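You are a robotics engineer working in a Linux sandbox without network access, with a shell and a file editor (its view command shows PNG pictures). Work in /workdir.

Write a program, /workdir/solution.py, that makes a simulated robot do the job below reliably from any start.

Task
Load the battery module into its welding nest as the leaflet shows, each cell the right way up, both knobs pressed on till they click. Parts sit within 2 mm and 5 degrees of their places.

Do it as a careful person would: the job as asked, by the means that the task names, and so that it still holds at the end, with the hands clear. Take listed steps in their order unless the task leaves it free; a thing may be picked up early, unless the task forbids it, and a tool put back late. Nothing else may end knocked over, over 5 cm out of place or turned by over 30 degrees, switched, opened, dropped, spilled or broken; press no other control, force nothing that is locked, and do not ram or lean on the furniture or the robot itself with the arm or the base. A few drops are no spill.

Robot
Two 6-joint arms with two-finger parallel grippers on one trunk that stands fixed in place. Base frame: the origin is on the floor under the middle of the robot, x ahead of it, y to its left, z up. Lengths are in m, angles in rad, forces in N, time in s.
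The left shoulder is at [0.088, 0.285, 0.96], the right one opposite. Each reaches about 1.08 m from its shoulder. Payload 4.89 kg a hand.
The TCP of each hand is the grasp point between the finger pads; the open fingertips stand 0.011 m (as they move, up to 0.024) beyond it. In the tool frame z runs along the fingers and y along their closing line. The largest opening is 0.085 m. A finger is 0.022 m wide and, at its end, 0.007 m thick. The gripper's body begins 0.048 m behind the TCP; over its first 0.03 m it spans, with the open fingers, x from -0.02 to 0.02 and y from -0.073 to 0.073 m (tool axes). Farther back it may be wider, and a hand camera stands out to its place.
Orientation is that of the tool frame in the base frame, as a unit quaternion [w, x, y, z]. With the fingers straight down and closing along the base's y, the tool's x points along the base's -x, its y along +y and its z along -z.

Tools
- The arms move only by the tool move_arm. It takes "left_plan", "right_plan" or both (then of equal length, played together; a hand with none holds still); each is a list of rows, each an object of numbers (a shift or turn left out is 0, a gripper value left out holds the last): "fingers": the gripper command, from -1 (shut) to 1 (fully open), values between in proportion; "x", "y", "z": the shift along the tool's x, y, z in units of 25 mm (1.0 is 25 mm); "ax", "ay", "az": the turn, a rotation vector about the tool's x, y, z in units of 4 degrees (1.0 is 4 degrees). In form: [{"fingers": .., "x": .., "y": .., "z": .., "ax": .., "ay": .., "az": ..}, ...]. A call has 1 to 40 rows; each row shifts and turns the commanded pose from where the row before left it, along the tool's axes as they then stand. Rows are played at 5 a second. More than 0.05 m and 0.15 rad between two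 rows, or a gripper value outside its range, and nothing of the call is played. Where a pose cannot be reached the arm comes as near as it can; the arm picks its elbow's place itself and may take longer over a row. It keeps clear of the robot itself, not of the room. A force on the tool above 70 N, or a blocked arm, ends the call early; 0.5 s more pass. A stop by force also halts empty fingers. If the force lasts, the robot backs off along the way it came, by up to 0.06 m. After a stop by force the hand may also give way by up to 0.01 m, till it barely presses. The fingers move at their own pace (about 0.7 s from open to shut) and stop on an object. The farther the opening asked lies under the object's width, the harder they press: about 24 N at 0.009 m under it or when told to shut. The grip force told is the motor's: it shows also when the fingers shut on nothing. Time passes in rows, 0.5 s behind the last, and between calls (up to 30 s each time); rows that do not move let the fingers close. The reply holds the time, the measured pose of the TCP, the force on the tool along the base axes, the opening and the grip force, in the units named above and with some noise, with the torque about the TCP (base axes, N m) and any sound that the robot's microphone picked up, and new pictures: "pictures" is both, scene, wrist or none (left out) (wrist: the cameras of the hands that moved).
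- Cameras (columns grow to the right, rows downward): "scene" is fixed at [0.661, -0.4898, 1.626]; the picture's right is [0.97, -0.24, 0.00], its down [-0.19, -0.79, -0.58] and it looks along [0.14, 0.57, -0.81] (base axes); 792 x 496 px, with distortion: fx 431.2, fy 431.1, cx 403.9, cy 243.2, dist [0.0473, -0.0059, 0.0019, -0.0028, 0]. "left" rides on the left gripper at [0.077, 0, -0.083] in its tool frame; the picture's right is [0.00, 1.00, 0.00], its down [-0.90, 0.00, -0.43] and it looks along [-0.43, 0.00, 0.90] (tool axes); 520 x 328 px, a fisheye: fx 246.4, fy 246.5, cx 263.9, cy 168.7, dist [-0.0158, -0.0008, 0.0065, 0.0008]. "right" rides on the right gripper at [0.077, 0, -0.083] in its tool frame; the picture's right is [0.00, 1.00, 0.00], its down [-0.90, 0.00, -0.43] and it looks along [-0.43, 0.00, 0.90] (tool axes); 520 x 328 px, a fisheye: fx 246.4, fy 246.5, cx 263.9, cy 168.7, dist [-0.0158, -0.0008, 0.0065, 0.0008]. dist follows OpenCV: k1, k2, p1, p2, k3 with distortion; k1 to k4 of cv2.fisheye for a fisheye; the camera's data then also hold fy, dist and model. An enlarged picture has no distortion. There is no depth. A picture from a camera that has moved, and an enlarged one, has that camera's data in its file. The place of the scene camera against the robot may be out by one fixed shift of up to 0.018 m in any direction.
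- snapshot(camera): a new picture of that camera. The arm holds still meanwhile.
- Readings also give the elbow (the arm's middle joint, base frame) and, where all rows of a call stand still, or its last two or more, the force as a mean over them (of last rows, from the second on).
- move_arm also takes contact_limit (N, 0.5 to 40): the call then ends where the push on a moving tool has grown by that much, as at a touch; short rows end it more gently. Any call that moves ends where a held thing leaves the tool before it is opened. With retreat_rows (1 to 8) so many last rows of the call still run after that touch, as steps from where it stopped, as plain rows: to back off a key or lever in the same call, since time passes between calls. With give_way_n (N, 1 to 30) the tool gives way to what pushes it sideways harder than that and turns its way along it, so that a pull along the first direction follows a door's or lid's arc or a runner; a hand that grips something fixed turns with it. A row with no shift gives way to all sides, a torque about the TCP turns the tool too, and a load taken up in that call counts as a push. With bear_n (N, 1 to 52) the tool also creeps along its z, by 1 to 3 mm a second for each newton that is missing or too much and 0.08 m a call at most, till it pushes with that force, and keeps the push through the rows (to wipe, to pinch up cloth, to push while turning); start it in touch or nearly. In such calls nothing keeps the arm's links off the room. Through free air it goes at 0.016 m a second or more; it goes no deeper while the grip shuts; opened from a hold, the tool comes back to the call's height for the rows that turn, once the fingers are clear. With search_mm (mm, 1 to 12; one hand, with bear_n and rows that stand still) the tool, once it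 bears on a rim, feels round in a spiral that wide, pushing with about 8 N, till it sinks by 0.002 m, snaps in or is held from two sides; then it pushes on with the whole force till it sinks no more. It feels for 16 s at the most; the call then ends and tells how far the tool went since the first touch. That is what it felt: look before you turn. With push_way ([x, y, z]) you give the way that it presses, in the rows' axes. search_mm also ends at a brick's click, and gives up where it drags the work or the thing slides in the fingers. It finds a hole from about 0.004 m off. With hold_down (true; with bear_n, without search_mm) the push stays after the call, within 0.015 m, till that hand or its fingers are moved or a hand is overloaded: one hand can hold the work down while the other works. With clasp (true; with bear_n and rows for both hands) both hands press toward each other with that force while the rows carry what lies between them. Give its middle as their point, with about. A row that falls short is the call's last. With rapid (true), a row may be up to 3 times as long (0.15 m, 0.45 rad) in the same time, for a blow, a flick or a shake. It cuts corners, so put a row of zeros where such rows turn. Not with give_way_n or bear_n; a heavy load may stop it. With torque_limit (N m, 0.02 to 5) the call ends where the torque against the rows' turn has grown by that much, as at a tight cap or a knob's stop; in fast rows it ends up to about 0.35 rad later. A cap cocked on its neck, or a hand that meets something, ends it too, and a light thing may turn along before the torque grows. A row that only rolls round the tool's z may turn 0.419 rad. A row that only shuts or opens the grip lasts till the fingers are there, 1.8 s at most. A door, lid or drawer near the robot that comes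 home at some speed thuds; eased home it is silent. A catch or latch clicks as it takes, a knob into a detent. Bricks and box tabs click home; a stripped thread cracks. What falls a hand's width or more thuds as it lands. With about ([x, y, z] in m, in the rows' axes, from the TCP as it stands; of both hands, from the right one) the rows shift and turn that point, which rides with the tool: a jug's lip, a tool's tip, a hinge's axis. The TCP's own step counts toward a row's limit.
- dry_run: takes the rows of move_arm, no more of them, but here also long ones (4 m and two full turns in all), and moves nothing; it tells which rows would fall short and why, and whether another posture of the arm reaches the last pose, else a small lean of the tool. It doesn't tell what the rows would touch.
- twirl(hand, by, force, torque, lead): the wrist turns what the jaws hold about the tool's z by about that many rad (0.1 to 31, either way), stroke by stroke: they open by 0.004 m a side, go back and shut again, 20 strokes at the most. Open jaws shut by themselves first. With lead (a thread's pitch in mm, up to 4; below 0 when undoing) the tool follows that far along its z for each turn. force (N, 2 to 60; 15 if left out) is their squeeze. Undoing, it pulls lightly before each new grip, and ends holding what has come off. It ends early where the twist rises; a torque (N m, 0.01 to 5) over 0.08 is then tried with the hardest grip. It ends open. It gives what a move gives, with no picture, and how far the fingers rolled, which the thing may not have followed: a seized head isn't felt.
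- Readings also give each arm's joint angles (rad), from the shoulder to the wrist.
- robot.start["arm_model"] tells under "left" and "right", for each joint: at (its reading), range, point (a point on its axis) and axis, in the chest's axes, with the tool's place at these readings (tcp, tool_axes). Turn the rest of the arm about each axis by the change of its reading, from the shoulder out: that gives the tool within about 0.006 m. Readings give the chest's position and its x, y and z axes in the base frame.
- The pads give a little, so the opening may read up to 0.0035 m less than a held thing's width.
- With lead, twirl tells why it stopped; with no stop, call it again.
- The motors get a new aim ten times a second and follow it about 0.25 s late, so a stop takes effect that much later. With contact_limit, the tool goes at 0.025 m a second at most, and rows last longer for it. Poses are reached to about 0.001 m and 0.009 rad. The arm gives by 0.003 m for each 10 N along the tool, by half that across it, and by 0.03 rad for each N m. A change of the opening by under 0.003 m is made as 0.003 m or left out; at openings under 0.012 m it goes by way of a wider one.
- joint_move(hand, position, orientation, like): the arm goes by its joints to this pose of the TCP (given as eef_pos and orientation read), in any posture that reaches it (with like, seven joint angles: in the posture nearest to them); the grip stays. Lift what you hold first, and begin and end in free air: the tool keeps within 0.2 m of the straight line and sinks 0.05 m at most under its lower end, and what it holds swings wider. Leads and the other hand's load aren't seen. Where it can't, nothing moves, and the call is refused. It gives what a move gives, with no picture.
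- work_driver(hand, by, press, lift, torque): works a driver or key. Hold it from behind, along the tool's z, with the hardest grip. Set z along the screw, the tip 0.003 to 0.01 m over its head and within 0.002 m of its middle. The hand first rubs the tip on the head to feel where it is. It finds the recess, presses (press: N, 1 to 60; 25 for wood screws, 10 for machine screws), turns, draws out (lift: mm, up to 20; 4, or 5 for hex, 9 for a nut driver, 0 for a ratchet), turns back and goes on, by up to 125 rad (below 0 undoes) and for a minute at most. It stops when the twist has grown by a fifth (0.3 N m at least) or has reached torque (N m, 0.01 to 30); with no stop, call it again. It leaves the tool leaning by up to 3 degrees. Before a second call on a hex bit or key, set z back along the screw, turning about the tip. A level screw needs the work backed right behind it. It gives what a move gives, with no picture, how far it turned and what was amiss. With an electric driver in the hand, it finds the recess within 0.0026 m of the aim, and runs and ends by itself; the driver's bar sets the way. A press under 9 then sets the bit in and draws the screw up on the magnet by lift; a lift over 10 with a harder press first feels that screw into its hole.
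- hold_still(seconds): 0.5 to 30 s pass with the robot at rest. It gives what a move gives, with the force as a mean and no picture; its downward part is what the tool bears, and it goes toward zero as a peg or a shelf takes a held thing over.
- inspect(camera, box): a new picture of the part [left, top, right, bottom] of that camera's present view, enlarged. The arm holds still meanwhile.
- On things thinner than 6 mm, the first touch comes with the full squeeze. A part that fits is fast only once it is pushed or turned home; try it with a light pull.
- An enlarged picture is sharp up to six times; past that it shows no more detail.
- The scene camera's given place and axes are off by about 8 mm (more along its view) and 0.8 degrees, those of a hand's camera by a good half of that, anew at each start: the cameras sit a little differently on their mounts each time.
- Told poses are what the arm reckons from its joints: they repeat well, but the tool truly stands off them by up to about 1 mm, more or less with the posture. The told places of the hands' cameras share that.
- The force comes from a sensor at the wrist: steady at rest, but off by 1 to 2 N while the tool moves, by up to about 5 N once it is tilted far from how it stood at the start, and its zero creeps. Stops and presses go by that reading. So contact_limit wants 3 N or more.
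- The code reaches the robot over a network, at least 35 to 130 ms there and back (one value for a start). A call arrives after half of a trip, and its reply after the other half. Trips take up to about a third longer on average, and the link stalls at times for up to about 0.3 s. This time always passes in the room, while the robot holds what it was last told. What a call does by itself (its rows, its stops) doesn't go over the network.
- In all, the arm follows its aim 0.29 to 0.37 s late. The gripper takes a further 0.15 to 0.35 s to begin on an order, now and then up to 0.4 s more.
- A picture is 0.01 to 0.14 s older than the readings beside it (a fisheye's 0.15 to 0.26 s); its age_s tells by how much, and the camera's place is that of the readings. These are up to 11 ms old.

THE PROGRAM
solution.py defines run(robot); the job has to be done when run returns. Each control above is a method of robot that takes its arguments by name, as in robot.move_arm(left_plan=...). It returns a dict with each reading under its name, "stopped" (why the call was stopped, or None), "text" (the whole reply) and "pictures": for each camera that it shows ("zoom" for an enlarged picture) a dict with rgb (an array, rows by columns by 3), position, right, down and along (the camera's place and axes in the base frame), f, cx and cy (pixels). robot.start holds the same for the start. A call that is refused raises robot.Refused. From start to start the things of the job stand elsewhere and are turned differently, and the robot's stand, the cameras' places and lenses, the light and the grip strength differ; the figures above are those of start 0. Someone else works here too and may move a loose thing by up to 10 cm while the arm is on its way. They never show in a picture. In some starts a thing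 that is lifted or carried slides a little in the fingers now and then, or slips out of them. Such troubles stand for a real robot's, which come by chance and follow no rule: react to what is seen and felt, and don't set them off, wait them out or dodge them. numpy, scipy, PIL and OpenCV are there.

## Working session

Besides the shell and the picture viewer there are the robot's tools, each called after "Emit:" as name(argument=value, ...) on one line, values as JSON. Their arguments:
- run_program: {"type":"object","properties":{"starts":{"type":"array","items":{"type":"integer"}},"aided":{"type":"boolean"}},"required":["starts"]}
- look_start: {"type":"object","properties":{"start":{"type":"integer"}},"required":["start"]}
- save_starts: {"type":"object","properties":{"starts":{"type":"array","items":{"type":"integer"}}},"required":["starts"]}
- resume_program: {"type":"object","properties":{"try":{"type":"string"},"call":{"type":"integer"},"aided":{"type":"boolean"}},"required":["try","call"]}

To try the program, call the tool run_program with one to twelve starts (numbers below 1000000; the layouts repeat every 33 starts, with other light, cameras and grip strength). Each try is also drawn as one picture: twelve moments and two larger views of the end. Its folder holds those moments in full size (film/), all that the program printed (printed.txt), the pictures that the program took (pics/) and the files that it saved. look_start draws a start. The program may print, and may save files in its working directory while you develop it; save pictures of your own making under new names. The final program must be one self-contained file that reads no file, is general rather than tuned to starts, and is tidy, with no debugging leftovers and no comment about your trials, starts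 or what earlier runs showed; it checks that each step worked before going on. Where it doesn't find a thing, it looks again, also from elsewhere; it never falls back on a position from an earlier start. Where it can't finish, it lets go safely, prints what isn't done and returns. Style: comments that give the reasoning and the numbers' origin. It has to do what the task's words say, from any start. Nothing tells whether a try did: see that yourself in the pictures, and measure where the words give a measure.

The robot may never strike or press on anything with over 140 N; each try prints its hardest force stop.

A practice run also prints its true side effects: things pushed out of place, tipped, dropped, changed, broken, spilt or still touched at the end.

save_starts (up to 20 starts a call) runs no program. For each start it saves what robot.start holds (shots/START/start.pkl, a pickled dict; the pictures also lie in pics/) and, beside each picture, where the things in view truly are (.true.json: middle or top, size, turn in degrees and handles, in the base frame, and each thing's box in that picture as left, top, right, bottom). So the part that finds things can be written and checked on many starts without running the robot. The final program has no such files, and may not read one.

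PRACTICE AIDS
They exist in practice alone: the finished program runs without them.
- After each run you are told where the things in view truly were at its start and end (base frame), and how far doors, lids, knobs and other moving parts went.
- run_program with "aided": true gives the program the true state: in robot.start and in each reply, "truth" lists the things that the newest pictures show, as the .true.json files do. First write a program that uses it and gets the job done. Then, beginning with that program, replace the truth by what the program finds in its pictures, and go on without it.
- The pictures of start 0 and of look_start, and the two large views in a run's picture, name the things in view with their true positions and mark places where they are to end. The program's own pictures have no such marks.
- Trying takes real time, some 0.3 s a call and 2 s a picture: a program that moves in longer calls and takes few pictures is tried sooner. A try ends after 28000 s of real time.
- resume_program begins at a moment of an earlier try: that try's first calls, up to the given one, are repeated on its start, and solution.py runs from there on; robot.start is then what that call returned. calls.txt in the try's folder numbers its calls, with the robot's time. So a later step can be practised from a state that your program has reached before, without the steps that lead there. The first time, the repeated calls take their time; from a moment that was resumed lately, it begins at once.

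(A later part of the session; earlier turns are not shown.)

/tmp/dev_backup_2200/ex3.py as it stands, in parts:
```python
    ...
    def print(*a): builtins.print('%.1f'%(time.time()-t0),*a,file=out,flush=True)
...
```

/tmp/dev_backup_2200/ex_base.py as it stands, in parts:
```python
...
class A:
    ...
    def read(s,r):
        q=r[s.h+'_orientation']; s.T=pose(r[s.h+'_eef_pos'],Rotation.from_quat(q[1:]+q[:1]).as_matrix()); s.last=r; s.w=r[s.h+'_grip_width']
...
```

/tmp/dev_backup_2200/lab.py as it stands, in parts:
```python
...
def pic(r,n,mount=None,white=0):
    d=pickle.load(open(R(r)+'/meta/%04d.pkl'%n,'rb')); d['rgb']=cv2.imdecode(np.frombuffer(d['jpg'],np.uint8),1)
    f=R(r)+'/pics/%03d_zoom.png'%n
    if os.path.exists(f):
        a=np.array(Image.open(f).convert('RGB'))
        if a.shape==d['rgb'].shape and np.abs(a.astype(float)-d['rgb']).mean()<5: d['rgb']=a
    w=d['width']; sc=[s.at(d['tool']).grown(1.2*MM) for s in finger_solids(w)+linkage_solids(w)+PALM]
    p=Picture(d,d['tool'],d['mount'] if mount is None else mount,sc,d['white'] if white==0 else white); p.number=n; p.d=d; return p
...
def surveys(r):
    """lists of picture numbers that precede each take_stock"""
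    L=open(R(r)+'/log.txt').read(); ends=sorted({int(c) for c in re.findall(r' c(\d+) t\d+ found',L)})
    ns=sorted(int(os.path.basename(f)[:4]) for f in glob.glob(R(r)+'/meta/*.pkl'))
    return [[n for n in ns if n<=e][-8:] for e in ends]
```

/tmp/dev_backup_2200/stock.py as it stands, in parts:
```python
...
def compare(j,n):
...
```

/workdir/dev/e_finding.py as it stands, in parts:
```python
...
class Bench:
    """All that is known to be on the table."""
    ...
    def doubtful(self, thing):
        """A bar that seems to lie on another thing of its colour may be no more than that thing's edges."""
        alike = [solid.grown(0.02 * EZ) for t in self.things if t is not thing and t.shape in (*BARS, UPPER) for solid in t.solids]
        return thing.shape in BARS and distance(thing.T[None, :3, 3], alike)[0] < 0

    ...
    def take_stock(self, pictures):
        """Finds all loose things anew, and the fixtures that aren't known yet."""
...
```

```bash
cd /workdir; cat dev/h_hands.py
```

```text
# ----------------------------------------------------------------------------------------------
# The single actions: looking round, picking up, putting down, handing over.
# ----------------------------------------------------------------------------------------------

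TOUCH = 4   # N; the wrist's reading is off by up to 2 N while it moves
# Where the hands look first: x, y (to the hand's own side) and the pitch. The views overlap by a third.
SURVEY = ((0.73, 0.44, 10), (1.0, 0.44, -12), (1.0, 0.147, -12), (0.73, 0.147, 10))


def heights(start, end, slow=()):
    """Steps of 5 mm down from start to end, but of 1 mm within 4 mm of the heights where a touch is likely."""
    steps = [start]
    while steps[-1] > end + 1e-6:
        near = any(-4 * MM < steps[-1] - h < 8 * MM for h in slow)
        steps.append(max(steps[-1] - (1 if near else 5) * MM, end))
    return steps[1:]


def seated(fit, T):
    """Whether a part shows at the pose T; one view from above tells its height to about 1.5 mm."""
    x, y, z = (fit.T - T)[:3, 3]
    return fit.score > 0.5 and fit.merit > 0.4 and np.hypot(x, y) < 2 * MM and abs(z) < 3 * MM and fit.T[:3, 2] @ T[:3, 2] > np.cos(3 * DEG)


class Hands:
    def __init__(self, robot):
        self.robot = robot
        self.arms = [Arm(robot, "right"), Arm(robot, "left")]
        self.bench = Bench()
        self.asides = itertools.cycle((0, 0.06, -0.06))   # each look round is from other places than the last

    def other(self, arm):
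        return self.arms[arm is self.arms[0]]

    def body(self, arm):
        load = arm.load.shape.at(arm.T @ inv(arm.grip.G)) if arm.load else []
        return body_solids(arm, arm.T, arm.joints, arm.width) + load

    def travel(self, arm, goal, opening=None, alone=True):
        other = self.other(arm)
        if alone and apart(other.T, other.home) > 0.01:
            self.travel(other, other.home, alone=False)
        poses = route(arm, goal, self.bench.solids() + self.body(other))
        if poses is None:
            raise Mishap(f"the {arm.name} arm finds no free way")
        arm.move(poses, opening)

    # Looking.

    def look_round(self, aside=0.0):
        pictures = []
        for arm in self.arms:
            for x, y, pitch in SURVEY:
                target = np.array([x - abs(aside) / 2, arm.side * y + aside, TABLE])
                self.travel(arm, viewpoint(target, 0.43, np.pi + 3 * aside, pitch * DEG), None if arm.load else WIDE_OPEN)
                pictures.append(arm.look(around(target, 0.2)))
                pictures[-1].screens += self.body(arm)[-2:] if arm.load else []
            if arm.white is None:
                arm.white = np.median([p.white for p in pictures[-len(SURVEY):]], axis=0)
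        return pictures

    def survey(self, rounds=3):
        """Finds all things; while one is missing it looks again, from elsewhere."""
        pictures = []
        for aside in itertools.islice(self.asides, rounds):
            pictures += self.look_round(aside)
            self.bench.take_stock(pictures)
            if not self.bench.incomplete:
                return

    def measure_fingers(self, arm):
        """A first measure of the camera's place, with the pale table behind the black pads."""
        pictures = []
        for x, y in ((0.76, 0.25), (0.72, 0.45)):
            self.travel(arm, shift(x, arm.side * y, 1.05) @ pointing_down(np.pi, -10 * DEG), WIDE_OPEN)
            pictures.append(arm.look_at_fingers())
        return arm.calibrate(pictures)

    def measure_nest(self, arm, pads):
        """Views of the level nest from three sides fix both its pose and the camera's aim. Returns the pictures."""
        bench, pictures = self.bench, []
        for distance, heading in ((0.26, 180 + 50 * arm.side), (0.32, 180), (0.26, 180 - 60 * arm.side)):
            headings = (heading - arm.side * np.arange(0, 90, 15)) * DEG
            for T in itertools.islice(viewpoints(arm, apply(bench.nest, 0.03 * EZ), distance, headings, (0, -10, -20), bench.solids()), 1):
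                self.travel(arm, T)
                pictures.append(arm.look(NEST.skin(bench.nest, 1)))
                pictures[-1].screens += bench.solids(*bench.of(NEST))
        level = flat(*bench.nest[:2, 3], TABLE + NEST_THICKNESS, yaw_of(bench.nest))
        fit = Fit(NEST, level, pictures, doubt(4, 1, 0.05, 2), 5.5 * MM)
        note_fit("nest", fit, level)   # DEV
        if fit.score < 0.4:
            raise Mishap("the nest doesn't show clearly")
        before = arm.mount   # DEV
        arm.mount, (_, arm.nest) = adjust_mount(arm.mount, CAMERA, [pads, (NEST, fit.T, doubt(4, 0.7, 0.05, 2), pictures)])
        note("mount", arm.name, step_text(offset(CAMERA, arm.mount)), "change", step_text(offset(before, arm.mount)), "nest", where(arm.nest))   # DEV
        note_fit("nest", Fit(NEST, arm.nest, pictures, doubt(.01, .01, .01, .01), 0.7 * MM), fit.T)   # DEV
        return pictures

    def sight_stack(self, arm, picture, screens=()):
        """Renews where this arm sees the nest; in another posture it is off by another millimetre."""
        bench = self.bench
        others = [s for t in bench.things if t.state != "held" and t.shape is not NEST
                  and not (t.state == "placed" and t.shape in LONG_PARTS) for s in t.solids]
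        fit = Fit(bench.stack(), bench.nest, [picture], doubt(1.5, 0.7, 0.05, 0.4), 2 * MM, others + list(screens), arm.nest)
        note_fit("stack", fit, bench.nest)   # DEV
        if fit.score > 0.4 and fit.count > 40:
            arm.nest = fit.T

    def sight(self, arm, thing):
        """A close look at a loose thing and its neighbours. Raises Mishap if it is no longer there."""
        picture = arm.look(np.vstack([thing.shape.skin(thing.T, 1), around(thing.shape.middle(thing.T), 0.05)]))
        fit = locate(thing, picture, self.bench.solids(thing))
        note_fit("sight", fit, thing.T)   # DEV
        if fit.score <= 0.55 or fit.merit <= 0.3:
            raise Mishap(f"the {thing.shape.name} is no longer where it was")
        T, certainty = which_way(fit, [picture], self.bench.solids(thing))
        if fit.T[:3, 2] @ thing.T[:3, 2] < 0.9 or thing.shape is KNOB and certainty > SURE:
            thing.T, thing.certainty = T, certainty
        else:
            thing.T = fit.T
        for other in self.bench.loose:
            if other is not thing and apart(other.T, thing.T) < 0.14:
                fit = Fit(other.shape, other.T, [picture], other.spread, 5.5 * MM, self.bench.solids(other))
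                other.T = fit.T if fit.score > 0.55 and fit.merit > 0.5 else other.T

    def sight_from_the_side(self, thing):
        """Settles which way round a thing lies, by a slanting view across it."""
        middle, solids, blanks = thing.shape.middle(thing.T), self.bench.solids(thing), 0
        x, y = thing.T[:2, 0 if abs(thing.T[2, 2]) > 0.5 else 2]
        headings = np.arctan2(y, x) + np.array([0, 180, 30, -30, 150, 210]) * DEG
        for arm in sorted(self.arms, key=lambda a: -a.side * middle[1]):
            for T in viewpoints(arm, middle, 0.25, headings, (-25,), solids):
                if not any(solid.hides((T @ arm.mount)[:3, 3], middle[None])[0] for solid in solids):
                    self.travel(arm, T, WIDE_OPEN)
                    picture = arm.look(thing.shape.skin(thing.T, 1))
                    fit = locate(thing, picture, solids)
                    note_fit("side", fit, thing.T)   # DEV
                    if fit.score < 0.45:
                        raise Mishap(f"the {thing.shape.name} is no longer where it was")
                    thing.T, certainty = which_way(fit, [picture], solids)
                    note("certainty", certainty)   # DEV
                    if fit.score < 0.6:   # a poor fit may lay the faint edges on others
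                        continue
                    thing.certainty, blanks = certainty, blanks + (certainty < SURE / 2)
                    if thing.shape is UPPER and blanks == 3:   # in plain view, yet without walls: it lies on them
                        thing.T, thing.certainty = thing.T @ shift(z=12 * MM) @ spin(EX, np.pi), np.inf
                    if thing.certainty > SURE:
                        return
        thing.certainty = SURE   # the last view has to do

    def sight_load(self, arm, screens=()):
        """Measures how the load sits in the fingers. The pads fix it along their closing line and leave it free about it."""
        shape, guess = arm.load.shape, arm.T @ inv(arm.grip.G)
        picture = arm.look(np.vstack([shape.skin(guess, 1), around(shape.middle(guess), 0.055)]))
        fit = search(shape, guess, [picture], doubt(3, 0.5, 0.6, 5, arm.grip.G[:3, 1]), 4 * MM, screens, 20)
        if shape in (*BARS, KNOB):   # a small part shows its depth only to 2 mm: unless it has clearly slid, it sits as taken
            firm = Fit(shape, guess, [picture], doubt(0.4, 0.2, 0.5, 0.5), 2 * MM, screens)
            note("loose load", step_text(offset(guess, fit.T)), "%.2f firm %.2f" % (fit.detail, firm.detail))   # DEV
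            fit = firm if firm.detail > fit.detail - 0.2 and firm.score > 0.4 else fit
        note_fit("load", fit, guess)   # DEV
        if fit.score < 0.4:
            raise Mishap(f"the {shape.name} doesn't show in the fingers")
        arm.grip = arm.grip.slipped(inv(fit.T) @ arm.T)
        return picture

    def sight_place(self, place, thing):
        """How a part shows in its place, and whether it is seated. If one view leaves doubt, others follow."""
        skin, solids, fits = place.shape.skin(self.bench.nest @ place.T, 1), self.bench.solids(thing), []
        top = np.r_[skin[:, :2].mean(axis=0), skin[:, 2].max()]
        others = ((arm, view) for arm in sorted(self.arms, key=lambda arm: -arm.side * top[1])
                  for view in viewpoints(arm, top, 0.24, np.array([180, 130, 230, 90, 270]) * DEG, (-10,), solids))
        near = [(arm, None) for arm in self.arms if np.linalg.norm(arm.T[:3, 3] - top) < 0.2]
        for arm, view in itertools.chain(near, itertools.islice(others, 2)):
            if view is not None:
                self.travel(arm, view, WIDE_OPEN)
            T, picture = arm.nest @ place.T, arm.look(np.vstack([skin, around(top, 0.05)]))
            fits.append(search(place.shape, T, [picture], doubt(1, 5, 1.5, 1.5), 4 * MM, solids))
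            note_fit("seated", fits[-1], T)   # DEV
            if seated(fits[-1], T):
                return fits[-1], True
        return max(fits, key=lambda fit: fit.merit, default=None), False

    # Handling.

    def grasp(self, stance, thing):
        """From the hover over a thing: down, and shut."""
        arm, grip = stance.arm, stance.grip
        arm.feel(straight(arm.T, stance.tool(stance.height()), 5 * MM)
                 + [stance.tool(h) for h in heights(stance.height(), 0, [-3 * MM])], TOUCH)
        down = stance.height() < 2.5 * MM
        if down:
            arm.fingers(0)
        if not down or not grip.holds(arm.width):
            arm.fingers(grip.opening)
            arm.move(straight(arm.T, stance.tool(stance.rise), 0.015))
            thing.certainty = 0   # it may lie the other way round after all
            raise Mishap(f"the fingers {'missed' if down else 'met something on the way to'} the {thing.shape.name}")
        # The pads centre the thing and turn it to face them; along them it stays where the hand met it.
        arm.grip = grip.slipped(nudge(grip.G, offset(stance.tool(), arm.T) * (1, 0, 1, 0, 1, 0)))
        arm.load, thing.state = thing, "held"

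    def lift(self, stance):
        stance.arm.move(straight(stance.arm.T, stance.tool(stance.rise), 0.012))

    def lower(self, stance, levels, unloaded):
        """Leads the load down its guide, level by level, giving way to the side where the guide pushes it.

        The joints stick and slip by 0.7 mm, more than the holes' play, and a part that is left on a
        chamfer tips in the pads at 3 N. At rest the wrist reads to 0.3 N and 0.02 N m."""
        arm = stance.arm
        for level in levels:
            down = [pose(stance.up * (h - stance.height())) @ arm.T for h in heights(stance.height(), level, [0])]
            arm.feel(down, 10, rests=3)
            for _ in range(4 if level > stance.gap else 0):
                fx, fy, _, _, _, twist = arm.wrench - unloaded
                note("   lower %.1f" % (stance.height() / MM), np.round(arm.wrench - unloaded, 2))   # DEV
                if np.hypot(fx, fy) < 1.3 and abs(twist) < 0.07:
                    break
                # Two thirds of what the arm was measured to give: 0.3 mm a newton, 4.5 degrees a newton metre.
                T = spin(EZ, np.clip(3 * twist, -1, 1) * DEG) @ arm.T
                T[:3, 3] = arm.T[:3, 3] + np.clip([0.2 * fx, 0.2 * fy, 0], -1, 1) * MM
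                arm.play([T], rests=3)
            if stance.height() > level + 3 * MM:
                return

    def let_go(self, stance):
        arm, thing = stance.arm, stance.arm.load
        arm.fingers(arm.grip.release)
        thing.T, thing.state, arm.load = toppled(thing.shape, stance.T), "loose", None
        arm.move(straight(arm.T, pose(stance.up * (stance.rise - stance.height())) @ arm.T, 0.02))

    def hand_over(self, give, take):
        giver, taker, thing = give.arm, take.arm, give.arm.load
        self.travel(giver, give.tool())
        self.travel(taker, take.tool(take.rise), take.grip.opening + 6 * MM, alone=False)
        picture = taker.look(thing.shape.skin(take.T, 1))
        fit = search(thing.shape, take.T, [picture], doubt(3, 3, 3, 3), 5.5 * MM, self.body(giver)[:-len(thing.shape.solids)], 20)
        note_fit("offer", fit, take.T)   # DEV
        if fit.score < 0.45:
            raise Mishap(f"the {thing.shape.name} doesn't show in the {giver.name} hand")
        take.T = fit.T
        self.grasp(take, thing)
        giver.fingers(giver.grip.opening + 6 * MM)
        giver.load = None
        giver.move(straight(giver.T, give.tool(give.rise), 0.02))
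```

```bash
cd /workdir; sed -n 1,230p dev/i_job.py
```

```text
# ----------------------------------------------------------------------------------------------
# Choosing the way for each part.
# ----------------------------------------------------------------------------------------------

FAIR, AWKWARD = 5, 7   # costs of a way: most are under the first; over the second, the arm is at its limits or has hardly any room
# The tilts at which the small things are set down: those from which they can go to their place, and those halfway there.
SET_DOWN = {CELL: ((0, 180), (90,)), KNOB: ((0,), (90,)), BRIDGE: ((0, 55, 68, 76), (180,)), TERMINAL: ((0, 30, -55, -67), (90, -152))}
DROPS = np.arange(4) * 3 * MM   # where the fingertips meet the table first, a thing is let go that high


class Planner:
    def __init__(self, arms, bench, places):
        self.arms, self.bench, self.places = arms, bench, places

    def next_place(self, shape):
        return next(place for place in self.places if place.shape is shape and not place.thing)

    def obstacles(self, place, *but):
        """What will be in the way when a place has its turn: the earlier parts will be in the nest by then."""
        turn = self.places.index(place)
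        later = {p.shape for p in self.places[turn:]}
        gone = [t for t in self.bench.loose if t.shape not in later]
        coming = [solid for p in self.places[:turn] if not p.thing for solid in p.shape.at(self.bench.nest @ p.T)]
        return self.bench.solids(*gone, *but) + coming

    def pick(self, arm, grip, thing, solids, limit=np.inf):
        clear = OVER_POSTS if self.bench.on_nest(thing) else HOVER
        return stance(arm, thing.shape, grip, thing.T, solids, grip.opening, clear=clear, limit=limit)

    def picks(self, thing, solids):
        grips = GRIPS[thing.shape] + SPARE_GRIPS.get(thing.shape, [])
        return filter(None, (self.pick(arm, grip, thing, solids) for arm in self.arms for grip in grips))

    def put(self, arm, grip, place, solids, limit=np.inf):
        return stance(arm, place.shape, grip, self.bench.nest @ place.T, solids, grip.release, place.gaps, OVER_POSTS, limit)

    def way(self, thing, place, solids, limit=np.inf):
        """How a thing gets to its place: (cost, stances), by one hand or, to turn it over, by both. Or None."""
        grips, ways = GRIPS[place.shape], []
        pick = lambda arm, grip, limit: self.pick(arm, grip, thing, solids, limit)
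        put = lambda arm, grip, limit: self.put(arm, grip, place, solids, limit)
        for arm, other in (self.arms, self.arms[::-1]):
            if thing.T[2, 2] * place.T[2, 2] > -0.5:
                ways.append(cheapest(arm, grips, pick, put, limit=limit))
            else:
                first = cheapest(arm, grips, pick, limit=limit)
                second = first and cheapest(other, grips, put, limit=limit - first[0])
                ways.append(second and (first[0] + second[0], first[1] + second[1]))
            limit = min(limit, ways[-1][0]) if ways[-1] else limit
        return min(filter(None, ways), key=lambda way: way[0], default=None)

    def reachable(self, thing, place):
        """Whether there will be a fair way at the place's turn, also if the thing lies 4 mm from where it was seen."""
        poses = (pose(error) @ thing.T for error in around(np.zeros(3), 4 * MM))
        return all(self.way(Thing(thing.shape, T, "loose"), place, self.obstacles(place, thing), FAIR) for T in poses)

    def direct(self, things, place):
        """The best of these things to take straight to the place, with the stances; or None."""
        # Cells that change hands are taken from the far left, which leaves the middle ones for either hand.
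        bias = lambda t: 6 * (max(t.T[1, 3] for t in things) - t.T[1, 3]) if place.T[2, 2] < 0 else 0
        best, limit = None, np.inf
        for thing in sorted(things, key=bias):
            way = self.way(thing, place, self.obstacles(place, thing), limit - bias(thing))
            if way:
                best, limit = (thing, *way[1], place), way[0] + bias(thing)
        return best

    def spots(self, thing, rest, shunned=()):
        """Poses on the bare table with room round them, those before the nest first, and well apart."""
        bench, nest, taken = self.bench, self.bench.nest, []
        solids = bench.solids(thing) + [block((-125, 125), (-70, 70), (-15, 100)).at(nest), *shunned]
        upright = abs(rest[2, 2]) > 0.5
        yaws = (0,) if upright and thing.shape.turns is ANY_WAY else range(0, 360 // (len(thing.shape.turns) if upright else 1), 45)
        grid = itertools.product(np.arange(bench.front + 0.05, 0.98, 0.02), nest[1, 3] + np.arange(-0.48, 0.49, 0.02))
        for x, y in sorted(grid, key=lambda s: np.hypot(s[0] - 0.74, 0.5 * (s[1] - nest[1, 3]))):
            if any(np.hypot(x - a, y - b) < 0.07 for a, b in taken) or distance(np.array([[x, y, TABLE]]), solids)[0] < 0.03:
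                continue
            for yaw in yaws:
                T = flat(x, y, TABLE, yaw_of(nest) + yaw * DEG) @ rest
                points = thing.shape.skin(T, 0.02)
                if points[:, 0].min() > bench.front + 0.035 and room(points, np.full(len(points), 0.02), solids) > 0:
                    taken.append((x, y))
                    yield T

    def tilts(self, place):
        ready, halfway = SET_DOWN.get(place.shape, ((0, 180), ()))
        return ready[::1 if place.T[2, 2] > 0 else -1], halfway   # a cell had best stand as it is to go in

    def detour(self, thing, place, shunned=(), origin=None):
        """Stances that take a thing to a spot on the table from which it can go on to its place; or None."""
        shape, but = thing.shape, origin or thing
        solids = self.bench.solids(but)
        picks = sorted(self.picks(thing, solids), key=lambda pick: pick.cost + pick.grip.cost)
        ready, halfway = self.tilts(place)
        for tilt in ready + (() if origin else halfway):
            rest = tipped(shape, tilt)
            handy = [pick for pick in picks if min((rest @ turned @ pick.grip.G)[2, 2] for turned in shape.turns) < -0.45]
            for T in itertools.islice(self.spots(but, rest, shunned), 30 * bool(handy)):
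                puts = ((pick, stance(pick.arm, shape, pick.grip, T, solids, pick.grip.release, DROPS, limit=2.5)) for pick in handy[:25])
                stances = next((pair for pair in puts if pair[1]), None)
                moved = Thing(shape, toppled(shape, T), "loose")
                if stances and (self.way(moved, place, self.obstacles(place, but), AWKWARD) if tilt in ready
                                else self.detour(moved, place, origin=thing)):
                    return (thing, *stances, None)
        return None

    def stroke(self, thing, tips, along, length):
        """Stances between which shut fingers push a thing this far, their tips starting from the point tips; or None."""
        solids, path = self.bench.solids(thing), [pose(along * s) @ thing.T for s in np.linspace(0, length, 12)]
        azimuth = np.arctan2(along[1], along[0]) / DEG
        for pitch, heading, arm in itertools.product(PITCHES, (90, -90, 0, 180, 45, -45, 135, -135), self.arms):
            grip = grip_from_above(*tips / MM, azimuth + heading, pitch, 0, 0, axes=inv(thing.T))
            steps = ((T, arm.model.joints(T @ grip.G)) for T in [*path, raised(thing.T, HOVER - TABLE)])
            if all(q is not None and hand_room(arm, T @ grip.G, q, 0, solids + thing.shape.at(T)) > 0 for T, q in steps):
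                return (thing, *(Stance(arm, grip, T, 0, 0, EZ, HOVER - TABLE) for T in (path[0], path[-1])), None)
        return None

    def shove(self, thing):
        """A stroke that pushes a small thing into the open, where the fingers have no room round it; or None."""
        bench, shape = self.bench, thing.shape
        solids, skin, middle = bench.solids(thing), shape.skin(thing.T), shape.middle(thing.T)
        ground = skin[:, 2].min()
        if shape not in RESTS or skin[:, 2].max() > ground + 0.03:   # a standing cell would fall over
            return None
        for length, azimuth in itertools.product((0.04, 0.07, 0.11, 0.16), sorted(range(0, 360, 15), key=lambda a: abs(a - 180))):
            along = spin(EZ, azimuth * DEG)[:3, 0]
            path = [skin + along * s for s in np.linspace(0, length, 12)[1:]]
            if (distance(path[-1], solids).min() < 6 * MM or path[-1][:, 0].min() < bench.front + 0.03
                    or any(distance(points + 2 * MM * EZ, solids).min() < 0 for points in path)):
                continue
            x, y, _ = middle + along * (((skin - middle) @ along).min() - 0.017)   # 4 mm clear of the shut fingers
            move = self.stroke(thing, np.array([x, y, ground + 1.5 * MM]), along, length)
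            if move and any(pick.cost < 3 for pick in self.picks(Thing(shape, move[2].T, "loose"), solids)):
                return move
        return None

    def tip(self, thing):
        """A stroke that tips a long part from its long side back onto its underside; or None."""
        body, along = thing.shape.solids[0].at(thing.T), -unit(thing.T[:3, 2] * (1, 1, 0))
        middle, skin = body.T[:3, 3], body.skin(4 * MM)
        if thing.shape not in LONG_PARTS or abs(thing.T[2, 1]) < 0.5 or middle[0] + 0.05 * along[0] < self.bench.front + 0.02:
            return None
        low = min(skin[:, 2].max() - 0.014, TABLE + 0.04)   # pushed this high, it tips before it slides
        back = ((skin[skin[:, 2] > low - 4 * MM] - middle) @ along).min()
        # It falls by itself within 55 mm of the touch; the fingers start up to 12 mm clear of it.
        strokes = (self.stroke(thing, np.r_[(middle + along * (back - clear))[:2], low], along, length)
                   for clear in (0.025, 0.017) for length in (0.075, 0.05, 0.03))
        return next(filter(None, strokes), None)

    def moves(self, place):
        """What may be done next, the best first: (thing, pick, put, the place if it goes there), or None."""
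        bench = self.bench
        things = bench.of(place.shape, "loose")
        # First what has fallen over or onto the nest, and what the growing stack would put out of reach.
        yield from map(self.tip, bench.loose)
        for thing in sorted(filter(bench.on_nest, bench.loose), key=lambda t: -t.T[2, 3]):
            yield self.detour(thing, self.next_place(thing.shape)) or self.shove(thing)
        for thing in bench.loose:
            last = [p for p in self.places if p.shape is thing.shape and not p.thing][-1]
            if last is not place and not thing.safe:
                thing.safe = not bench.by_nest(thing) or self.reachable(thing, last)
                yield None if thing.safe else self.detour(thing, last)
        yield self.direct(things, place)
        for thing in things:
            yield self.detour(thing, place)
        for thing in things:   # its neighbours have to make room, if that helps
            if not any(self.picks(thing, bench.solids(*bench.loose))):
                continue
            shunned = [solid.grown(0.06) for solid in thing.solids]
            for other in sorted(bench.loose, key=lambda t: apart(t.T, thing.T))[1:]:
                if distance(other.shape.skin(other.T), shunned).min() < 0:
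                    yield self.detour(other, self.next_place(other.shape), shunned)
        yield from map(self.shove, things)

    def next_move(self, place):
        return next(filter(None, self.moves(place)), None)


# ----------------------------------------------------------------------------------------------
# The job.
# ----------------------------------------------------------------------------------------------

# Where a part stops on a rim, it is tried again this far aside (mm, in the nest's axes).
NUDGES = [(0, 0), (0, 0), (1, 0), (-1, 0), (0, 1), (0, -1), (1.5, 1.5), (-1.5, -1.5), (1.5, -1.5), (-1.5, 1.5)]


class Job(Hands):
    places = ()

    @property
    def undone(self):
        return [place for place in self.places if not place.thing]

    @property
    def planner(self):
        return Planner(self.arms, self.bench, self.places)

    def prepare(self):
        pads = [self.measure_fingers(arm) for arm in self.arms]
        self.survey()
        if not self.bench.of(NEST):
            raise Mishap("the nest wasn't found")
        for arm, seen in zip(self.arms[::-1], pads[::-1]):
            pictures = self.measure_nest(arm, seen)
            self.bench.of(NEST)[0].T = arm.nest
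        marks = [apply(arm.nest, np.array([(x + side, -39, 0) for side in (-8, 8)]) * MM) for x in COLUMNS]
        redness = [max(tints(p.colours(mark))["red"].min() for p in pictures) for mark in marks]
        note("marks", np.round(redness, 2))   # DEV
        self.places = places(np.array(redness) > 0.5)

    def fetch(self, thing, pick):
        """Takes up a thing. Returns False if the close look shows that another grip is needed."""
        arm = pick.arm
        note("fetch", thing.shape.name, where(thing.T), arm.name, grip_text(pick))   # DEV
        for _ in range(3):
            self.travel(arm, pick.tool(pick.rise), pick.grip.opening)
            self.sight(arm, thing)
            pick = eased(functools.partial(self.planner.pick, arm, pick.grip, thing), self.bench.solids(thing))
            if not pick:
                return False
            step = offset(arm.T, pick.tool(pick.rise))
            if np.linalg.norm(step[:3]) < 8 * MM and np.linalg.norm(step[3:]) < 8 * DEG:
                self.grasp(pick, thing)
                self.lift(pick)
                return True
        return False

    def set_down(self, put):
```

```bash
cd /workdir; sed -n 231,460p dev/i_job.py; cat /tmp/stockA.txt /tmp/stockB.txt
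```

```text
        arm = put.arm
        note("set down", where(put.T), arm.name, grip_text(put))   # DEV
        self.travel(arm, put.tool(put.rise))
        with contextlib.suppress(Mishap):   # however it sits in the fingers, it is lowered till it touches
            self.sight_load(arm)
        put.grip = arm.grip
        arm.feel([put.tool(h) for h in heights(put.rise, -0.01, [put.gap])], TOUCH)
        thing = arm.load
        self.let_go(put)
        thing.safe = True
        if thing.shape in BARS and tilt_of(put.T) > 20 * DEG:
            thing.certainty = 0
        self.sight(arm, thing)

    def push(self, start, end):
        arm = start.arm
        note("shove", where(start.T), "to", where(end.T), arm.name)   # DEV
        self.travel(arm, start.tool(start.rise), 0)
        arm.feel([start.tool(h) for h in heights(start.rise, 0, [0])], TOUCH)
        if start.height() < 3 * MM:
            arm.feel(straight(arm.T, end.tool(start.height()), 5 * MM), 2 * TOUCH)
        arm.move(straight(arm.T, raised(arm.T, start.rise - start.height()), 0.015))
        self.survey(1)

    def aim(self, arm, place):
        put = eased(functools.partial(self.planner.put, arm, arm.grip, place), self.bench.solids())
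        if not put:
            raise Mishap(f"the {place.shape.name} has slid too far in the fingers")
        put.T = arm.nest @ inv(self.bench.nest) @ put.T
        return put

    def line_up(self, arm, place):
        """The stance for the place, from how the load and the nest show right now."""
        if place.shape in BARS:   # copper hardly shows against the orange frame; a bar that has slid is found out by touch
            picture = arm.look(around(arm.T[:3, 3] - 0.04 * EZ, 0.06))
        else:
            picture = self.sight_load(arm, self.bench.solids())
        if place.shape not in LONG_PARTS:   # a long part hides the nest, which is therefore sighted beforehand
            self.sight_stack(arm, picture, self.body(arm)[-len(place.shape.solids):])
        return self.aim(arm, place)

    def thread(self, put, place):
        """From just over its guide down to its seat. Returns whether the load got there, and level."""
        arm, unloaded = put.arm, put.arm.wrench
        arm.heard = ""
        if place.shape in LONG_PARTS:   # the posts' chamfers lie 2.5 to 4 mm under their tops
            self.lower(put, place.entry - np.array([2.5, 3.5, 4.5, 6.5]) * MM, unloaded)
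            before = arm.grip.G
            self.sight_load(arm, self.bench.solids())
            put.grip = arm.grip
            if put.height() > place.entry - 4 * MM or np.linalg.norm(offset(before, arm.grip.G)[3:]) > 1.2 * DEG:
                return False
        else:
            self.lower(put, [max(place.entry - 2.5 * MM, put.gap)], unloaded)
        if place.shape in BARS:   # a bay's walls have no chamfer: the bar either hangs free in it or bears on a wall
            note("bar height %.1f" % (put.height() / MM), np.round(arm.wrench - unloaded, 2))   # DEV
            if put.height() > put.gap + 0.4 * MM:
                self.lower(put, [put.gap], unloaded)
            note("bar height %.1f" % (put.height() / MM), np.round(arm.wrench - unloaded, 2))   # DEV
            return (arm.wrench - unloaded)[2] < 2 and put.height() < put.gap + 1.2 * MM
        levels = np.arange(put.height() - 0.022, put.gap + 0.008, -0.022)
        self.lower(put, [*levels, put.gap or -3 * MM], unloaded)
        note("height %.1f gap %.1f" % (put.height() / MM, put.gap / MM), "off", step_text(offset(put.tool(put.height()), arm.T)))   # DEV
        return self.click(put) if place.shape is KNOB else put.height() < put.gap + 2.5 * MM

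    def click(self, put):
        """Presses a knob, harder each time, till it is heard to click; a push fit takes 30 N at the most."""
        arm = put.arm
        for force in (12, 22, 32):
            if "snap" in arm.heard or "click" in arm.heard:
                return True
            if put.height() > 6 * MM:   # it stands on the post's top
                return False
            arm.feel([pose(-put.up * h) @ arm.T for h in np.arange(1, 20) * 0.7 * MM], force)
            note("knob height %.1f" % (put.height() / MM), arm.heard)   # DEV
        return "snap" in arm.heard or "click" in arm.heard

    def insert(self, arm, place):
        put = self.aim(arm, place)
        note("put", place.name, arm.name, grip_text(put))   # DEV
        self.travel(arm, put.tool(put.rise))
        put = self.line_up(arm, place)
        above = place.entry + 4 * MM
        for attempt, nudged in enumerate(NUDGES[:6] if place.shape in BARS else NUDGES):
            if attempt:
                arm.feel([pose(put.up * (h - put.height())) @ arm.T for h in heights(above + 5 * MM, put.height())[-2::-1]], 20)
            if attempt or put.rise > above + 0.02:
                if arm.feel(straight(arm.T, put.tool(above + 5 * MM), 5 * MM), TOUCH) and not attempt:
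                    raise Mishap(f"the {place.shape.name} met something over its place")
                put = self.line_up(arm, place)
            put.T = pose(arm.nest[:3, :2] @ nudged * MM) @ put.T
            arm.feel(straight(arm.T, put.tool(above), 3 * MM), TOUCH, rests=3)
            if self.thread(put, place):
                break
        else:
            raise Mishap(f"the {place.shape.name} doesn't go in")
        thing = arm.load
        self.let_go(put)
        self.check(place, thing)

    def check(self, place, thing):
        """Looks whether a thing sits in its place. If not, it is taken out again, like anything that lies on the nest."""
        fit, right = self.sight_place(place, thing)
        if not fit or fit.score <= 0.5 or fit.merit <= 0.4:
            raise Mishap(f"the {place.shape.name} doesn't show in its place")
        thing.T = fit.T
        if place.shape is UPPER:   # a bar that lay the other way round would have been missed by the fingers
            T, certainty = which_way(fit, [fit.sets[0].picture], self.bench.solids(thing))
            note("which way", T is fit.T, certainty)   # DEV
            if T is not fit.T and certainty > SURE:
                thing.T, right = T, False
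        if right:
            thing.T, thing.state, place.thing = self.bench.nest @ place.T, "placed", thing

    def step(self, place):
        """One move toward filling a place."""
        things = self.bench.of(place.shape, "loose")
        if not things:
            raise Mishap(f"no {place.shape.name} was found")
        move = self.planner.next_move(place)
        if not move:   # a pose from afar may be wrong enough to hide a way
            self.sight_from_the_side(things[0])
            move = self.planner.next_move(place)
        if not move:
            raise Mishap(f"no way was found to bring the {place.shape.name} to its place")
        thing, pick, put, place = move
        if thing.certainty < SURE:
            return self.sight_from_the_side(thing)
        if pick.grip.width == 0:
            return self.push(pick, put)
        if place and place.shape in LONG_PARTS:
            self.travel(put.arm, put.tool(put.rise), WIDE_OPEN)
            self.sight_stack(put.arm, put.arm.look(NEST.skin(self.bench.nest, 1)))
        if pick.arm is not put.arm:
            exchange = meeting(pick.arm, put.arm, thing.shape, pick.grip, put.grip, self.bench.solids())
            if not exchange:
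                raise Mishap("the hands find no place to meet")
        if not self.fetch(thing, pick):
            return
        if pick.arm is not put.arm:
            self.hand_over(*exchange)
            if thing.shape is UPPER:   # which way round it lies didn't show from below
                thing.certainty = 0
                return self.put_aside(put.arm)
        self.insert(put.arm, place) if place else self.set_down(put)

    def put_aside(self, arm):
        thing, grip, planner = arm.load, arm.grip, self.planner
        for tilt in itertools.chain(*planner.tilts(planner.next_place(thing.shape))):
            for T in itertools.islice(planner.spots(thing, tipped(thing.shape, tilt)), 30):
                put = stance(arm, thing.shape, grip, T, self.bench.solids(), grip.release, DROPS, limit=3.5)
                if put:
                    return self.set_down(put)
        raise Impasse(f"there is no room to put the {thing.shape.name} down")

    def recover(self, place):
        """Clears the hands and finds everything anew. What was lost over its place may have dropped right into it."""
        for arm in self.arms:
            if arm.load:
                self.put_aside(arm)
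        self.survey(1)
        T = self.bench.nest @ place.T
        thing = next((t for t in self.bench.of(place.shape, "loose") if t.matches(T, 8 * MM, 15 * DEG)), None)
        if place.shape is not KNOB and (thing or self.bench.missing(place.shape)):
            thing = thing or Thing(place.shape, T, "loose")
            with contextlib.suppress(Mishap):
                self.check(place, thing)
                self.bench.things += [thing] * (thing not in self.bench.things)
        if self.bench.incomplete:
            self.survey()

    def work(self):
        """Fills the places in order; it gives up on one after 8 mishaps or 30 moves."""
        moves, mishaps, upset = 0, 0, False
        while not self.places or self.undone:
            left = len(self.undone)
            try:
                if not self.places:
                    self.prepare()
                elif upset:
                    self.recover(self.undone[0])
                else:
                    checkpoint(self)   # DEV
                    self.step(self.undone[0])
                moves, upset = moves + 1, False
            except (Mishap, self.robot.Refused) as mishap:
                print(f"Trying again: {mishap}")
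                note("MISHAP", mishap)   # DEV
                mishaps, upset = mishaps + 1, True
            if len(self.undone) != left:
                moves, mishaps = 0, 0
            if moves >= 30 or mishaps >= 8:
                raise Impasse("too many tries")

    def withdraw(self):
        """Leaves both hands empty and clear of the table."""
        for arm in self.arms:
            with contextlib.suppress(Mishap, Impasse, self.robot.Refused):
                if arm.load:
                    self.put_aside(arm)
            with contextlib.suppress(Mishap, self.robot.Refused):
                if arm.load:   # with no better spot, it is lowered till it rests on something
                    top = arm.T
                    arm.feel(straight(top, raised(top, TABLE - top[2, 3]), 3 * MM), TOUCH)
                    arm.fingers(arm.grip.release)
                    arm.load = None
                    arm.move(straight(arm.T, top, 0.02))
        for arm in sorted(self.arms, key=lambda arm: arm.T[2, 3]):
            with contextlib.suppress(Mishap, self.robot.Refused):
                self.travel(arm, arm.home, alone=False)


def run(robot):
    robot = watch(robot)   # DEV
    job = Job(robot)
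    restore(job)   # DEV
    try:
        job.work()
        print("The module is loaded and both knobs have clicked.")
    except Impasse as impasse:
        if "dev stop" in str(impasse): return   # DEV
        print(f"Stopped: {impasse}. Not done: {', '.join(place.name for place in job.undone) or 'the whole job'}.")
        note("IMPASSE", impasse)   # DEV
    job.withdraw()
```

```bash
sleep 400; cat /tmp/stockA.txt /tmp/stockB.txt; cat /workdir/dev/z_dev.py | head -120
```

```text
036_start99 worst 2.0 insulating plate [] [] 12s
036_start100 worst 2.8 upper cell frame [] [] 13s
036_start101 worst 1.7 lower cell frame [] [] 10s
036_start102 worst 2.7 lower cell frame [] [] 12s
036_start103 worst 3.6 lower cell frame [] [] 11s
036_start104 worst 3.2 terminal bus bar [] [] 98s
036_start105 worst 1.5 lower cell frame [] [] 12s
036_start106 worst 3.8 insulating plate [] [] 9s
036_start107 worst 2.2 battery cell [] [] 12s
036_start108 worst 3.1 upper cell frame [] [] 11s
036_start109 worst 2.5 lower cell frame [] [] 9s
036_start110 worst 2.7 lower cell frame [] [] 11s
028_start92 worst 3.1 battery cell [] [] 11s
028_start93 worst 2.2 upper cell frame [] [] 10s
Traceback (most recent call last):
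  File "/workdir/dev/stock.py", line 20, in <module>
    ps=[pic(r,k) for k in surveys(r)[0]]
                          ~~~~~~~~~~^^^
IndexError: list index out of range
027_start76 worst 3.1 lower cell frame [] [] 11s
027_start77 worst 1.2 insulating plate [] [] 10s
027_start78 worst 2.0 bridge bus bar [] [] 11s
027_start79 worst 2.2 terminal bus bar [] [] 11s
027_start80 worst 1.7 lower cell frame [] [] 11s
027_start81 worst 2.0 lower cell frame [] [] 12s
027_start82 worst 2.2 upper cell frame [] [] 10s
027_start83 worst 1.5 upper cell frame [] [] 11s
027_start84 worst 2.2 battery cell [] [] 11s
027_start87 worst 1.2 insulating plate [] [] 10s
027_start88 worst 5.5 insulating plate [] [] 12s
027_start89 worst 1.9 lower cell frame [] [] 12s
028_start69 worst 3.2 terminal bus bar [] [] 17s
028_start72 worst 1.4 bridge bus bar [] [] 12s
028_start85 worst 2.1 upper cell frame [] [] 84s
028_start86 worst 1.4 insulating plate [] [] 36s
028_start90 worst 329.2 terminal bus bar ['terminal bus bar yaw 86 sure inf'] [] 29s


# ---- development only ----
import pickle, time, base64, os
RESUME = None
STOP_AT = None
_T0 = time.time()
_S = dict(calls=0, t=0.0, pics=0, log=None, start=None)


def note(*a):
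    if _S['log'] is None:
        _S['log'] = open('log.txt', 'w')
    print('%4d c%d t%.0f' % (time.time() - _T0, _S['calls'], _S['t']), *a, file=_S['log'], flush=True)


def where(T):
    return '(%.1f %.1f %.1f) yaw %.1f tilt %.1f' % (*(T[:3, 3] / MM), yaw_of(T) / DEG, tilt_of(T) / DEG)


def step_text(s):
    return '[%.1f %.1f %.1f | %.2f %.2f %.2f]' % (*(s[:3] / MM), *(s[3:] / DEG))


def grip_text(s):
    T = s.tool()
    return 'G(%.0f %.0f %.0f) pitch %.0f heading %.0f open %.0f gap %.1f cost %.2f+%.2f' % (
        *(s.grip.G[:3, 3] / MM), np.arcsin(np.clip(T[2, 0], -1, 1)) / DEG, yaw_of(T) / DEG, s.grip.opening / MM, s.gap / MM, s.grip.cost, s.cost)


class _Watch:
    def __init__(self, robot):
        self._robot, self.start, self.Refused = robot, robot.start, robot.Refused
        if RESUME:
            saved = pickle.loads(base64.b64decode(RESUME))
            self.start = {**robot.start, **saved['start']}
            _S['calls'] = saved['calls']
        _S['start'] = {k: self.start[k] for k in ('arm_model', 'chest position')}
        _S['start']['pictures'] = {h: {k: (np.zeros(v.shape[:2] + (0,)) if k == 'rgb' else v) for k, v in self.start['pictures'][h].items()} for h in ('left', 'right')}

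    def __getattr__(self, name):
        def call(**kw):
            reply = getattr(self._robot, name)(**kw)
            _S['calls'] += 1
            _S['t'] = reply.get('t', _S['t'])
            return reply
        return call


def watch(robot):
    return _Watch(robot)


def note_move(arm, rows, limits):
    r, h = arm.reply, arm.name
    known = ('t:', 'left_', 'right_', 'chest', 'left joints', 'right joints')
    extra = ' / '.join(l for l in r['text'].splitlines() if l.strip() and not l.startswith(known))
    note('  ', h[0], '%dr' % rows, limits or '', '(%.1f %.1f %.1f)' % tuple(arm.T[:3, 3] / MM), 'err', step_text(offset(arm.aim, arm.T)),
         'F', r[h + '_contact_force'], 'M', r[h + '_wrist_torque'], 'w %.1f' % (arm.width / MM), r[h + '_finger_force'], extra[:400], 'STOP' if r['stopped'] else '')


def note_picture(arm, picture, reply):
    d = reply['pictures']['zoom']
    picture.number = _S['calls']
    os.makedirs('meta', exist_ok=True)
    pickle.dump(dict(f=d['f'], cx=d['cx'], cy=d['cy'], tool=picture.tool, mount=picture.mount, white=picture.white, width=arm.width, hand=arm.name,
                     jpg=cv2.imencode('.jpg', np.asarray(d['rgb']), [cv2.IMWRITE_JPEG_QUALITY, 97])[1].tobytes()), open('meta/%04d.pkl' % picture.number, 'wb'))


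def note_fit(label, fit, guess):
    sets = getattr(fit, 'sets', [])
    note('fit', label, fit.shape.name, 'score %.2f merit %.2f n %d' % (fit.score, fit.merit, fit.count), 'moved', step_text(offset(guess, fit.T)),
         'err', step_text(np.minimum(fit.error, 1)), where(fit.T), 'pics', [m.picture.number for m in sets])
    os.makedirs('fits', exist_ok=True)
    for m in sets:
        p = m.picture
        im = np.clip(np.maximum(p.image, 0) ** 0.7 * 200, 0, 255).astype(np.uint8)
        ok = m.found & (np.abs(m.miss(fit.T)) < 0.3 * MM + 0.5 * m.pixel)
        for a, o in zip(p.pixels(apply(fit.T, m.point)), ok):
            cv2.circle(im, tuple(int(round(v * 16)) for v in a), 18, (0, 255, 0) if o else (255, 0, 255), -1, cv2.LINE_AA, 4)
        cv2.putText(im, '%d %s %.2f' % (p.number, label, fit.score), (4, 16), 0, 0.55, (255, 255, 0), 2)
        cv2.imwrite('fits/%04d_%s.jpg' % (p.number, label), im[..., ::-1])
    pickle.dump(dict(shape=fit.shape.name, T=fit.T, guess=guess, pics=[m.picture.number for m in sets]), open('meta/%04d_%s.fit' % (_S['calls'], label), 'wb'))


_SHAPES = {s.name: s for s in (NEST, LEAFLET, TRAY, RAILS, PLATE, LOWER, UPPER, MASK, BRIDGE, TERMINAL, CELL, KNOB)}


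def checkpoint(job):
    b = job.bench
    state = dict(calls=_S['calls'], start=_S['start'], front=b.front, things=[(t.shape.name, t.T, t.state, t.certainty) for t in b.things],
                 arms=[dict(mount=a.mount, white=a.white, nest=a.nest, T=a.T) for a in job.arms],
                 plus=[p.T[2, 2] > 0 for p in job.places[2:7]], placed=[b.things.index(p.thing) if p.thing else None for p in job.places])
    os.makedirs('meta', exist_ok=True)
    pickle.dump(state, open('meta/%04d.state' % _S['calls'], 'wb'))
    todo = [i for i, p in enumerate(job.places) if not p.thing]
    note('=== checkpoint', job.places[todo[0]].name if todo else 'end')
    if STOP_AT is not None and todo and todo[0] >= STOP_AT:
        raise Impasse('dev stop')


def restore(job, state=None):
    if not RESUME and not state:
        return False
    state = state or pickle.loads(base64.b64decode(RESUME))
    job.bench.front = state['front']
    job.bench.things = []
    for name, T, s, c in state['things']:
        job.bench.things.append(Thing(_SHAPES[name], T, s))
        job.bench.things[-1].certainty = c
    for a, d in zip(job.arms, state['arms']):
        a.__dict__.update({k: v for k, v in d.items() if k != 'T' or not RESUME})
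    job.places = places(state['plus'])
    for p, i in zip(job.places, state['placed']):
        p.thing = None if i is None else job.bench.things[i]
    return True
```

```bash
cd /workdir; export OPENBLAS_NUM_THREADS=1; cat /tmp/stockB.txt | tail -3; cat > /tmp/c90.py <<'E'
import sys
sys.argv=['x']
exec(open('/workdir/dev/stock.py').read())
note=lambda *a:print(*a)
r='028_start90'
ps=[pic(r,k) for k in surveys(r)[0]]
b=Bench(); b.take_stock(ps); print(compare(b,90), b.incomplete, [t.shape.name for t in b.loose if b.doubtful(t)])
print(len(surveys(r)))
E
python3 /tmp/c90.py; cat dev/lab.py | head -60
```

```text
028_start85 worst 2.1 upper cell frame [] [] 84s
028_start86 worst 1.4 insulating plate [] [] 36s
028_start90 worst 329.2 terminal bus bar ['terminal bus bar yaw 86 sure inf'] [] 29s
found nest (834.6 -39.0 755.0) yaw -90.0 tilt 0.0 score 0.67 merit 0.67 sure inf
found leaflet (1038.0 -68.8 742.1) yaw -93.6 tilt 60.9 score 0.90 merit 0.90 sure inf
found insulating plate (734.8 -309.8 751.3) yaw -90.1 tilt 1.4 score 0.95 merit 0.95 sure inf
found upper cell frame (636.2 -335.7 740.0) yaw 96.3 tilt 11.5 score 0.82 merit 0.82 sure 0.20
found lower cell frame (902.5 -269.4 748.2) yaw -97.9 tilt 0.7 score 0.81 merit 0.75 sure inf
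found welding mask (696.7 296.1 739.1) yaw -109.7 tilt 0.3 score 0.99 merit 0.99 sure inf
found cell tray (854.5 236.4 740.0) yaw -89.8 tilt 0.0 score 0.98 merit 0.86
found rails (829.4 -310.4 740.0) yaw -0.1 tilt 0.0 score 0.98 merit 0.70
found battery cell (827.6 184.0 740.0) yaw 0.0 tilt 0.0 score 0.93 merit 0.79 sure inf
found battery cell (805.6 81.8 740.0) yaw -0.0 tilt 0.1 score 0.79 merit 0.79 sure inf
found battery cell (827.5 236.1 740.0) yaw -0.0 tilt 0.0 score 0.90 merit 0.75 sure inf
found battery cell (882.0 288.2 740.0) yaw -0.0 tilt 0.0 score 0.90 merit 0.74 sure inf
found battery cell (881.7 132.2 740.0) yaw 0.0 tilt 0.0 score 0.89 merit 0.74 sure inf
found battery cell (881.6 184.2 740.0) yaw 0.0 tilt 0.0 score 0.88 merit 0.73 sure inf
found battery cell (827.4 288.2 740.0) yaw 0.0 tilt 0.0 score 0.89 merit 0.73 sure inf
found battery cell (881.5 236.2 740.0) yaw 0.0 tilt 0.0 score 0.87 merit 0.72 sure inf
found battery cell (827.9 340.0 740.0) yaw -0.0 tilt 0.0 score 0.86 merit 0.71 sure inf
found battery cell (1007.4 208.5 740.0) yaw 0.0 tilt 0.1 score 0.63 merit 0.63 sure inf
found bridge bus bar (650.3 -28.0 739.9) yaw 95.9 tilt 0.0 score 0.87 merit 0.87 sure 0.16
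found bridge bus bar (929.5 -26.7 739.9) yaw 165.6 tilt 0.0 score 0.76 merit 0.76 sure 0.16
found terminal bus bar (652.0 -38.1 745.3) yaw -84.1 tilt 153.6 score 0.88 merit 0.73 sure inf
found knob (716.8 -51.9 740.0) yaw 0.0 tilt 0.1 score 0.95 merit 0.95 sure 0.38
found knob (690.4 -125.9 740.0) yaw 0.0 tilt 0.0 score 0.65 merit 0.65 sure 0.34
('worst 329.2 terminal bus bar', ['terminal bus bar yaw 86 sure inf'], []) True ['terminal bus bar']
2
# offline helpers on run folders
exec(open('/workdir/dev/fake.py').read().split("if __name__")[0])
import glob, re
from PIL import Image
def R(r): return glob.glob('/workdir/runs/%03d_*'%r)[0] if isinstance(r,int) else glob.glob('/workdir/runs/'+r+'*')[0]
def pic(r,n,mount=None,white=0):
    d=pickle.load(open(R(r)+'/meta/%04d.pkl'%n,'rb')); d['rgb']=cv2.imdecode(np.frombuffer(d['jpg'],np.uint8),1)
    f=R(r)+'/pics/%03d_zoom.png'%n
    if os.path.exists(f):
        a=np.array(Image.open(f).convert('RGB'))
        if a.shape==d['rgb'].shape and np.abs(a.astype(float)-d['rgb']).mean()<5: d['rgb']=a
    w=d['width']; sc=[s.at(d['tool']).grown(1.2*MM) for s in finger_solids(w)+linkage_solids(w)+PALM]
    p=Picture(d,d['tool'],d['mount'] if mount is None else mount,sc,d['white'] if white==0 else white); p.number=n; p.d=d; return p
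def fitrec(r,n,label): 
    d=pickle.load(open(R(r)+'/meta/%04d_%s.fit'%(n,label),'rb')); d['shape']=_SHAPES.get(d['shape']); return d
def overlay(p,items,scale=1,screens=(),gamma=0.7):
    im=np.clip(np.maximum(p.image,0)**gamma*200,0,255).astype(np.uint8)
    im=cv2.resize(im,None,fx=scale,fy=scale,interpolation=cv2.INTER_CUBIC) if scale!=1 else im.copy()
    for shape,T in items:
        m=Matches(p,shape,T,0.7*MM,screens)
        if not m.count: continue
        u=p.pixels(apply(T,m.point)); ok=m.found&(np.abs(m.miss(T))<0.3*MM+0.5*m.pixel)
        for a,o in zip(u,ok): cv2.circle(im,tuple(int(round(v*16)) for v in (a+0.5)*scale-0.5),18,(0,255,0) if o else (255,0,255),-1,cv2.LINE_AA,4)
    return im
def crop(p,shape,T,size=400,screens=(),pad=1.25,draw=True):
    u=p.pixels(shape.skin(T,1)); c=(u.min(0)+u.max(0))/2; h=(u.max(0)-u.min(0)).max()/2*pad; k=size/2/h
    im=overlay(p,[(shape,T)]*draw,k,screens); M=np.float32([[1,0,size/2-c[0]*k],[0,1,size/2-c[1]*k]]); return cv2.warpAffine(im,M,(size,size))
def show(ims,cols,out='/workdir/view/a.png'):
    h=max(i.shape[0] for i in ims);w=max(i.shape[1] for i in ims)
    W=np.zeros((h*((len(ims)+cols-1)//cols),w*cols,3),np.uint8)
    for k,i in enumerate(ims): W[(k//cols)*h:(k//cols)*h+i.shape[0],(k%cols)*w:(k%cols)*w+i.shape[1]]=i
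    Image.fromarray(W).save(out)
def surveys(r):
    """lists of picture numbers that precede each take_stock"""
    L=open(R(r)+'/log.txt').read(); ends=sorted({int(c) for c in re.findall(r' c(\d+) t\d+ found',L)})
    ns=sorted(int(os.path.basename(f)[:4]) for f in glob.glob(R(r)+'/meta/*.pkl'))
    return [[n for n in ns if n<=e][-8:] for e in ends]
```

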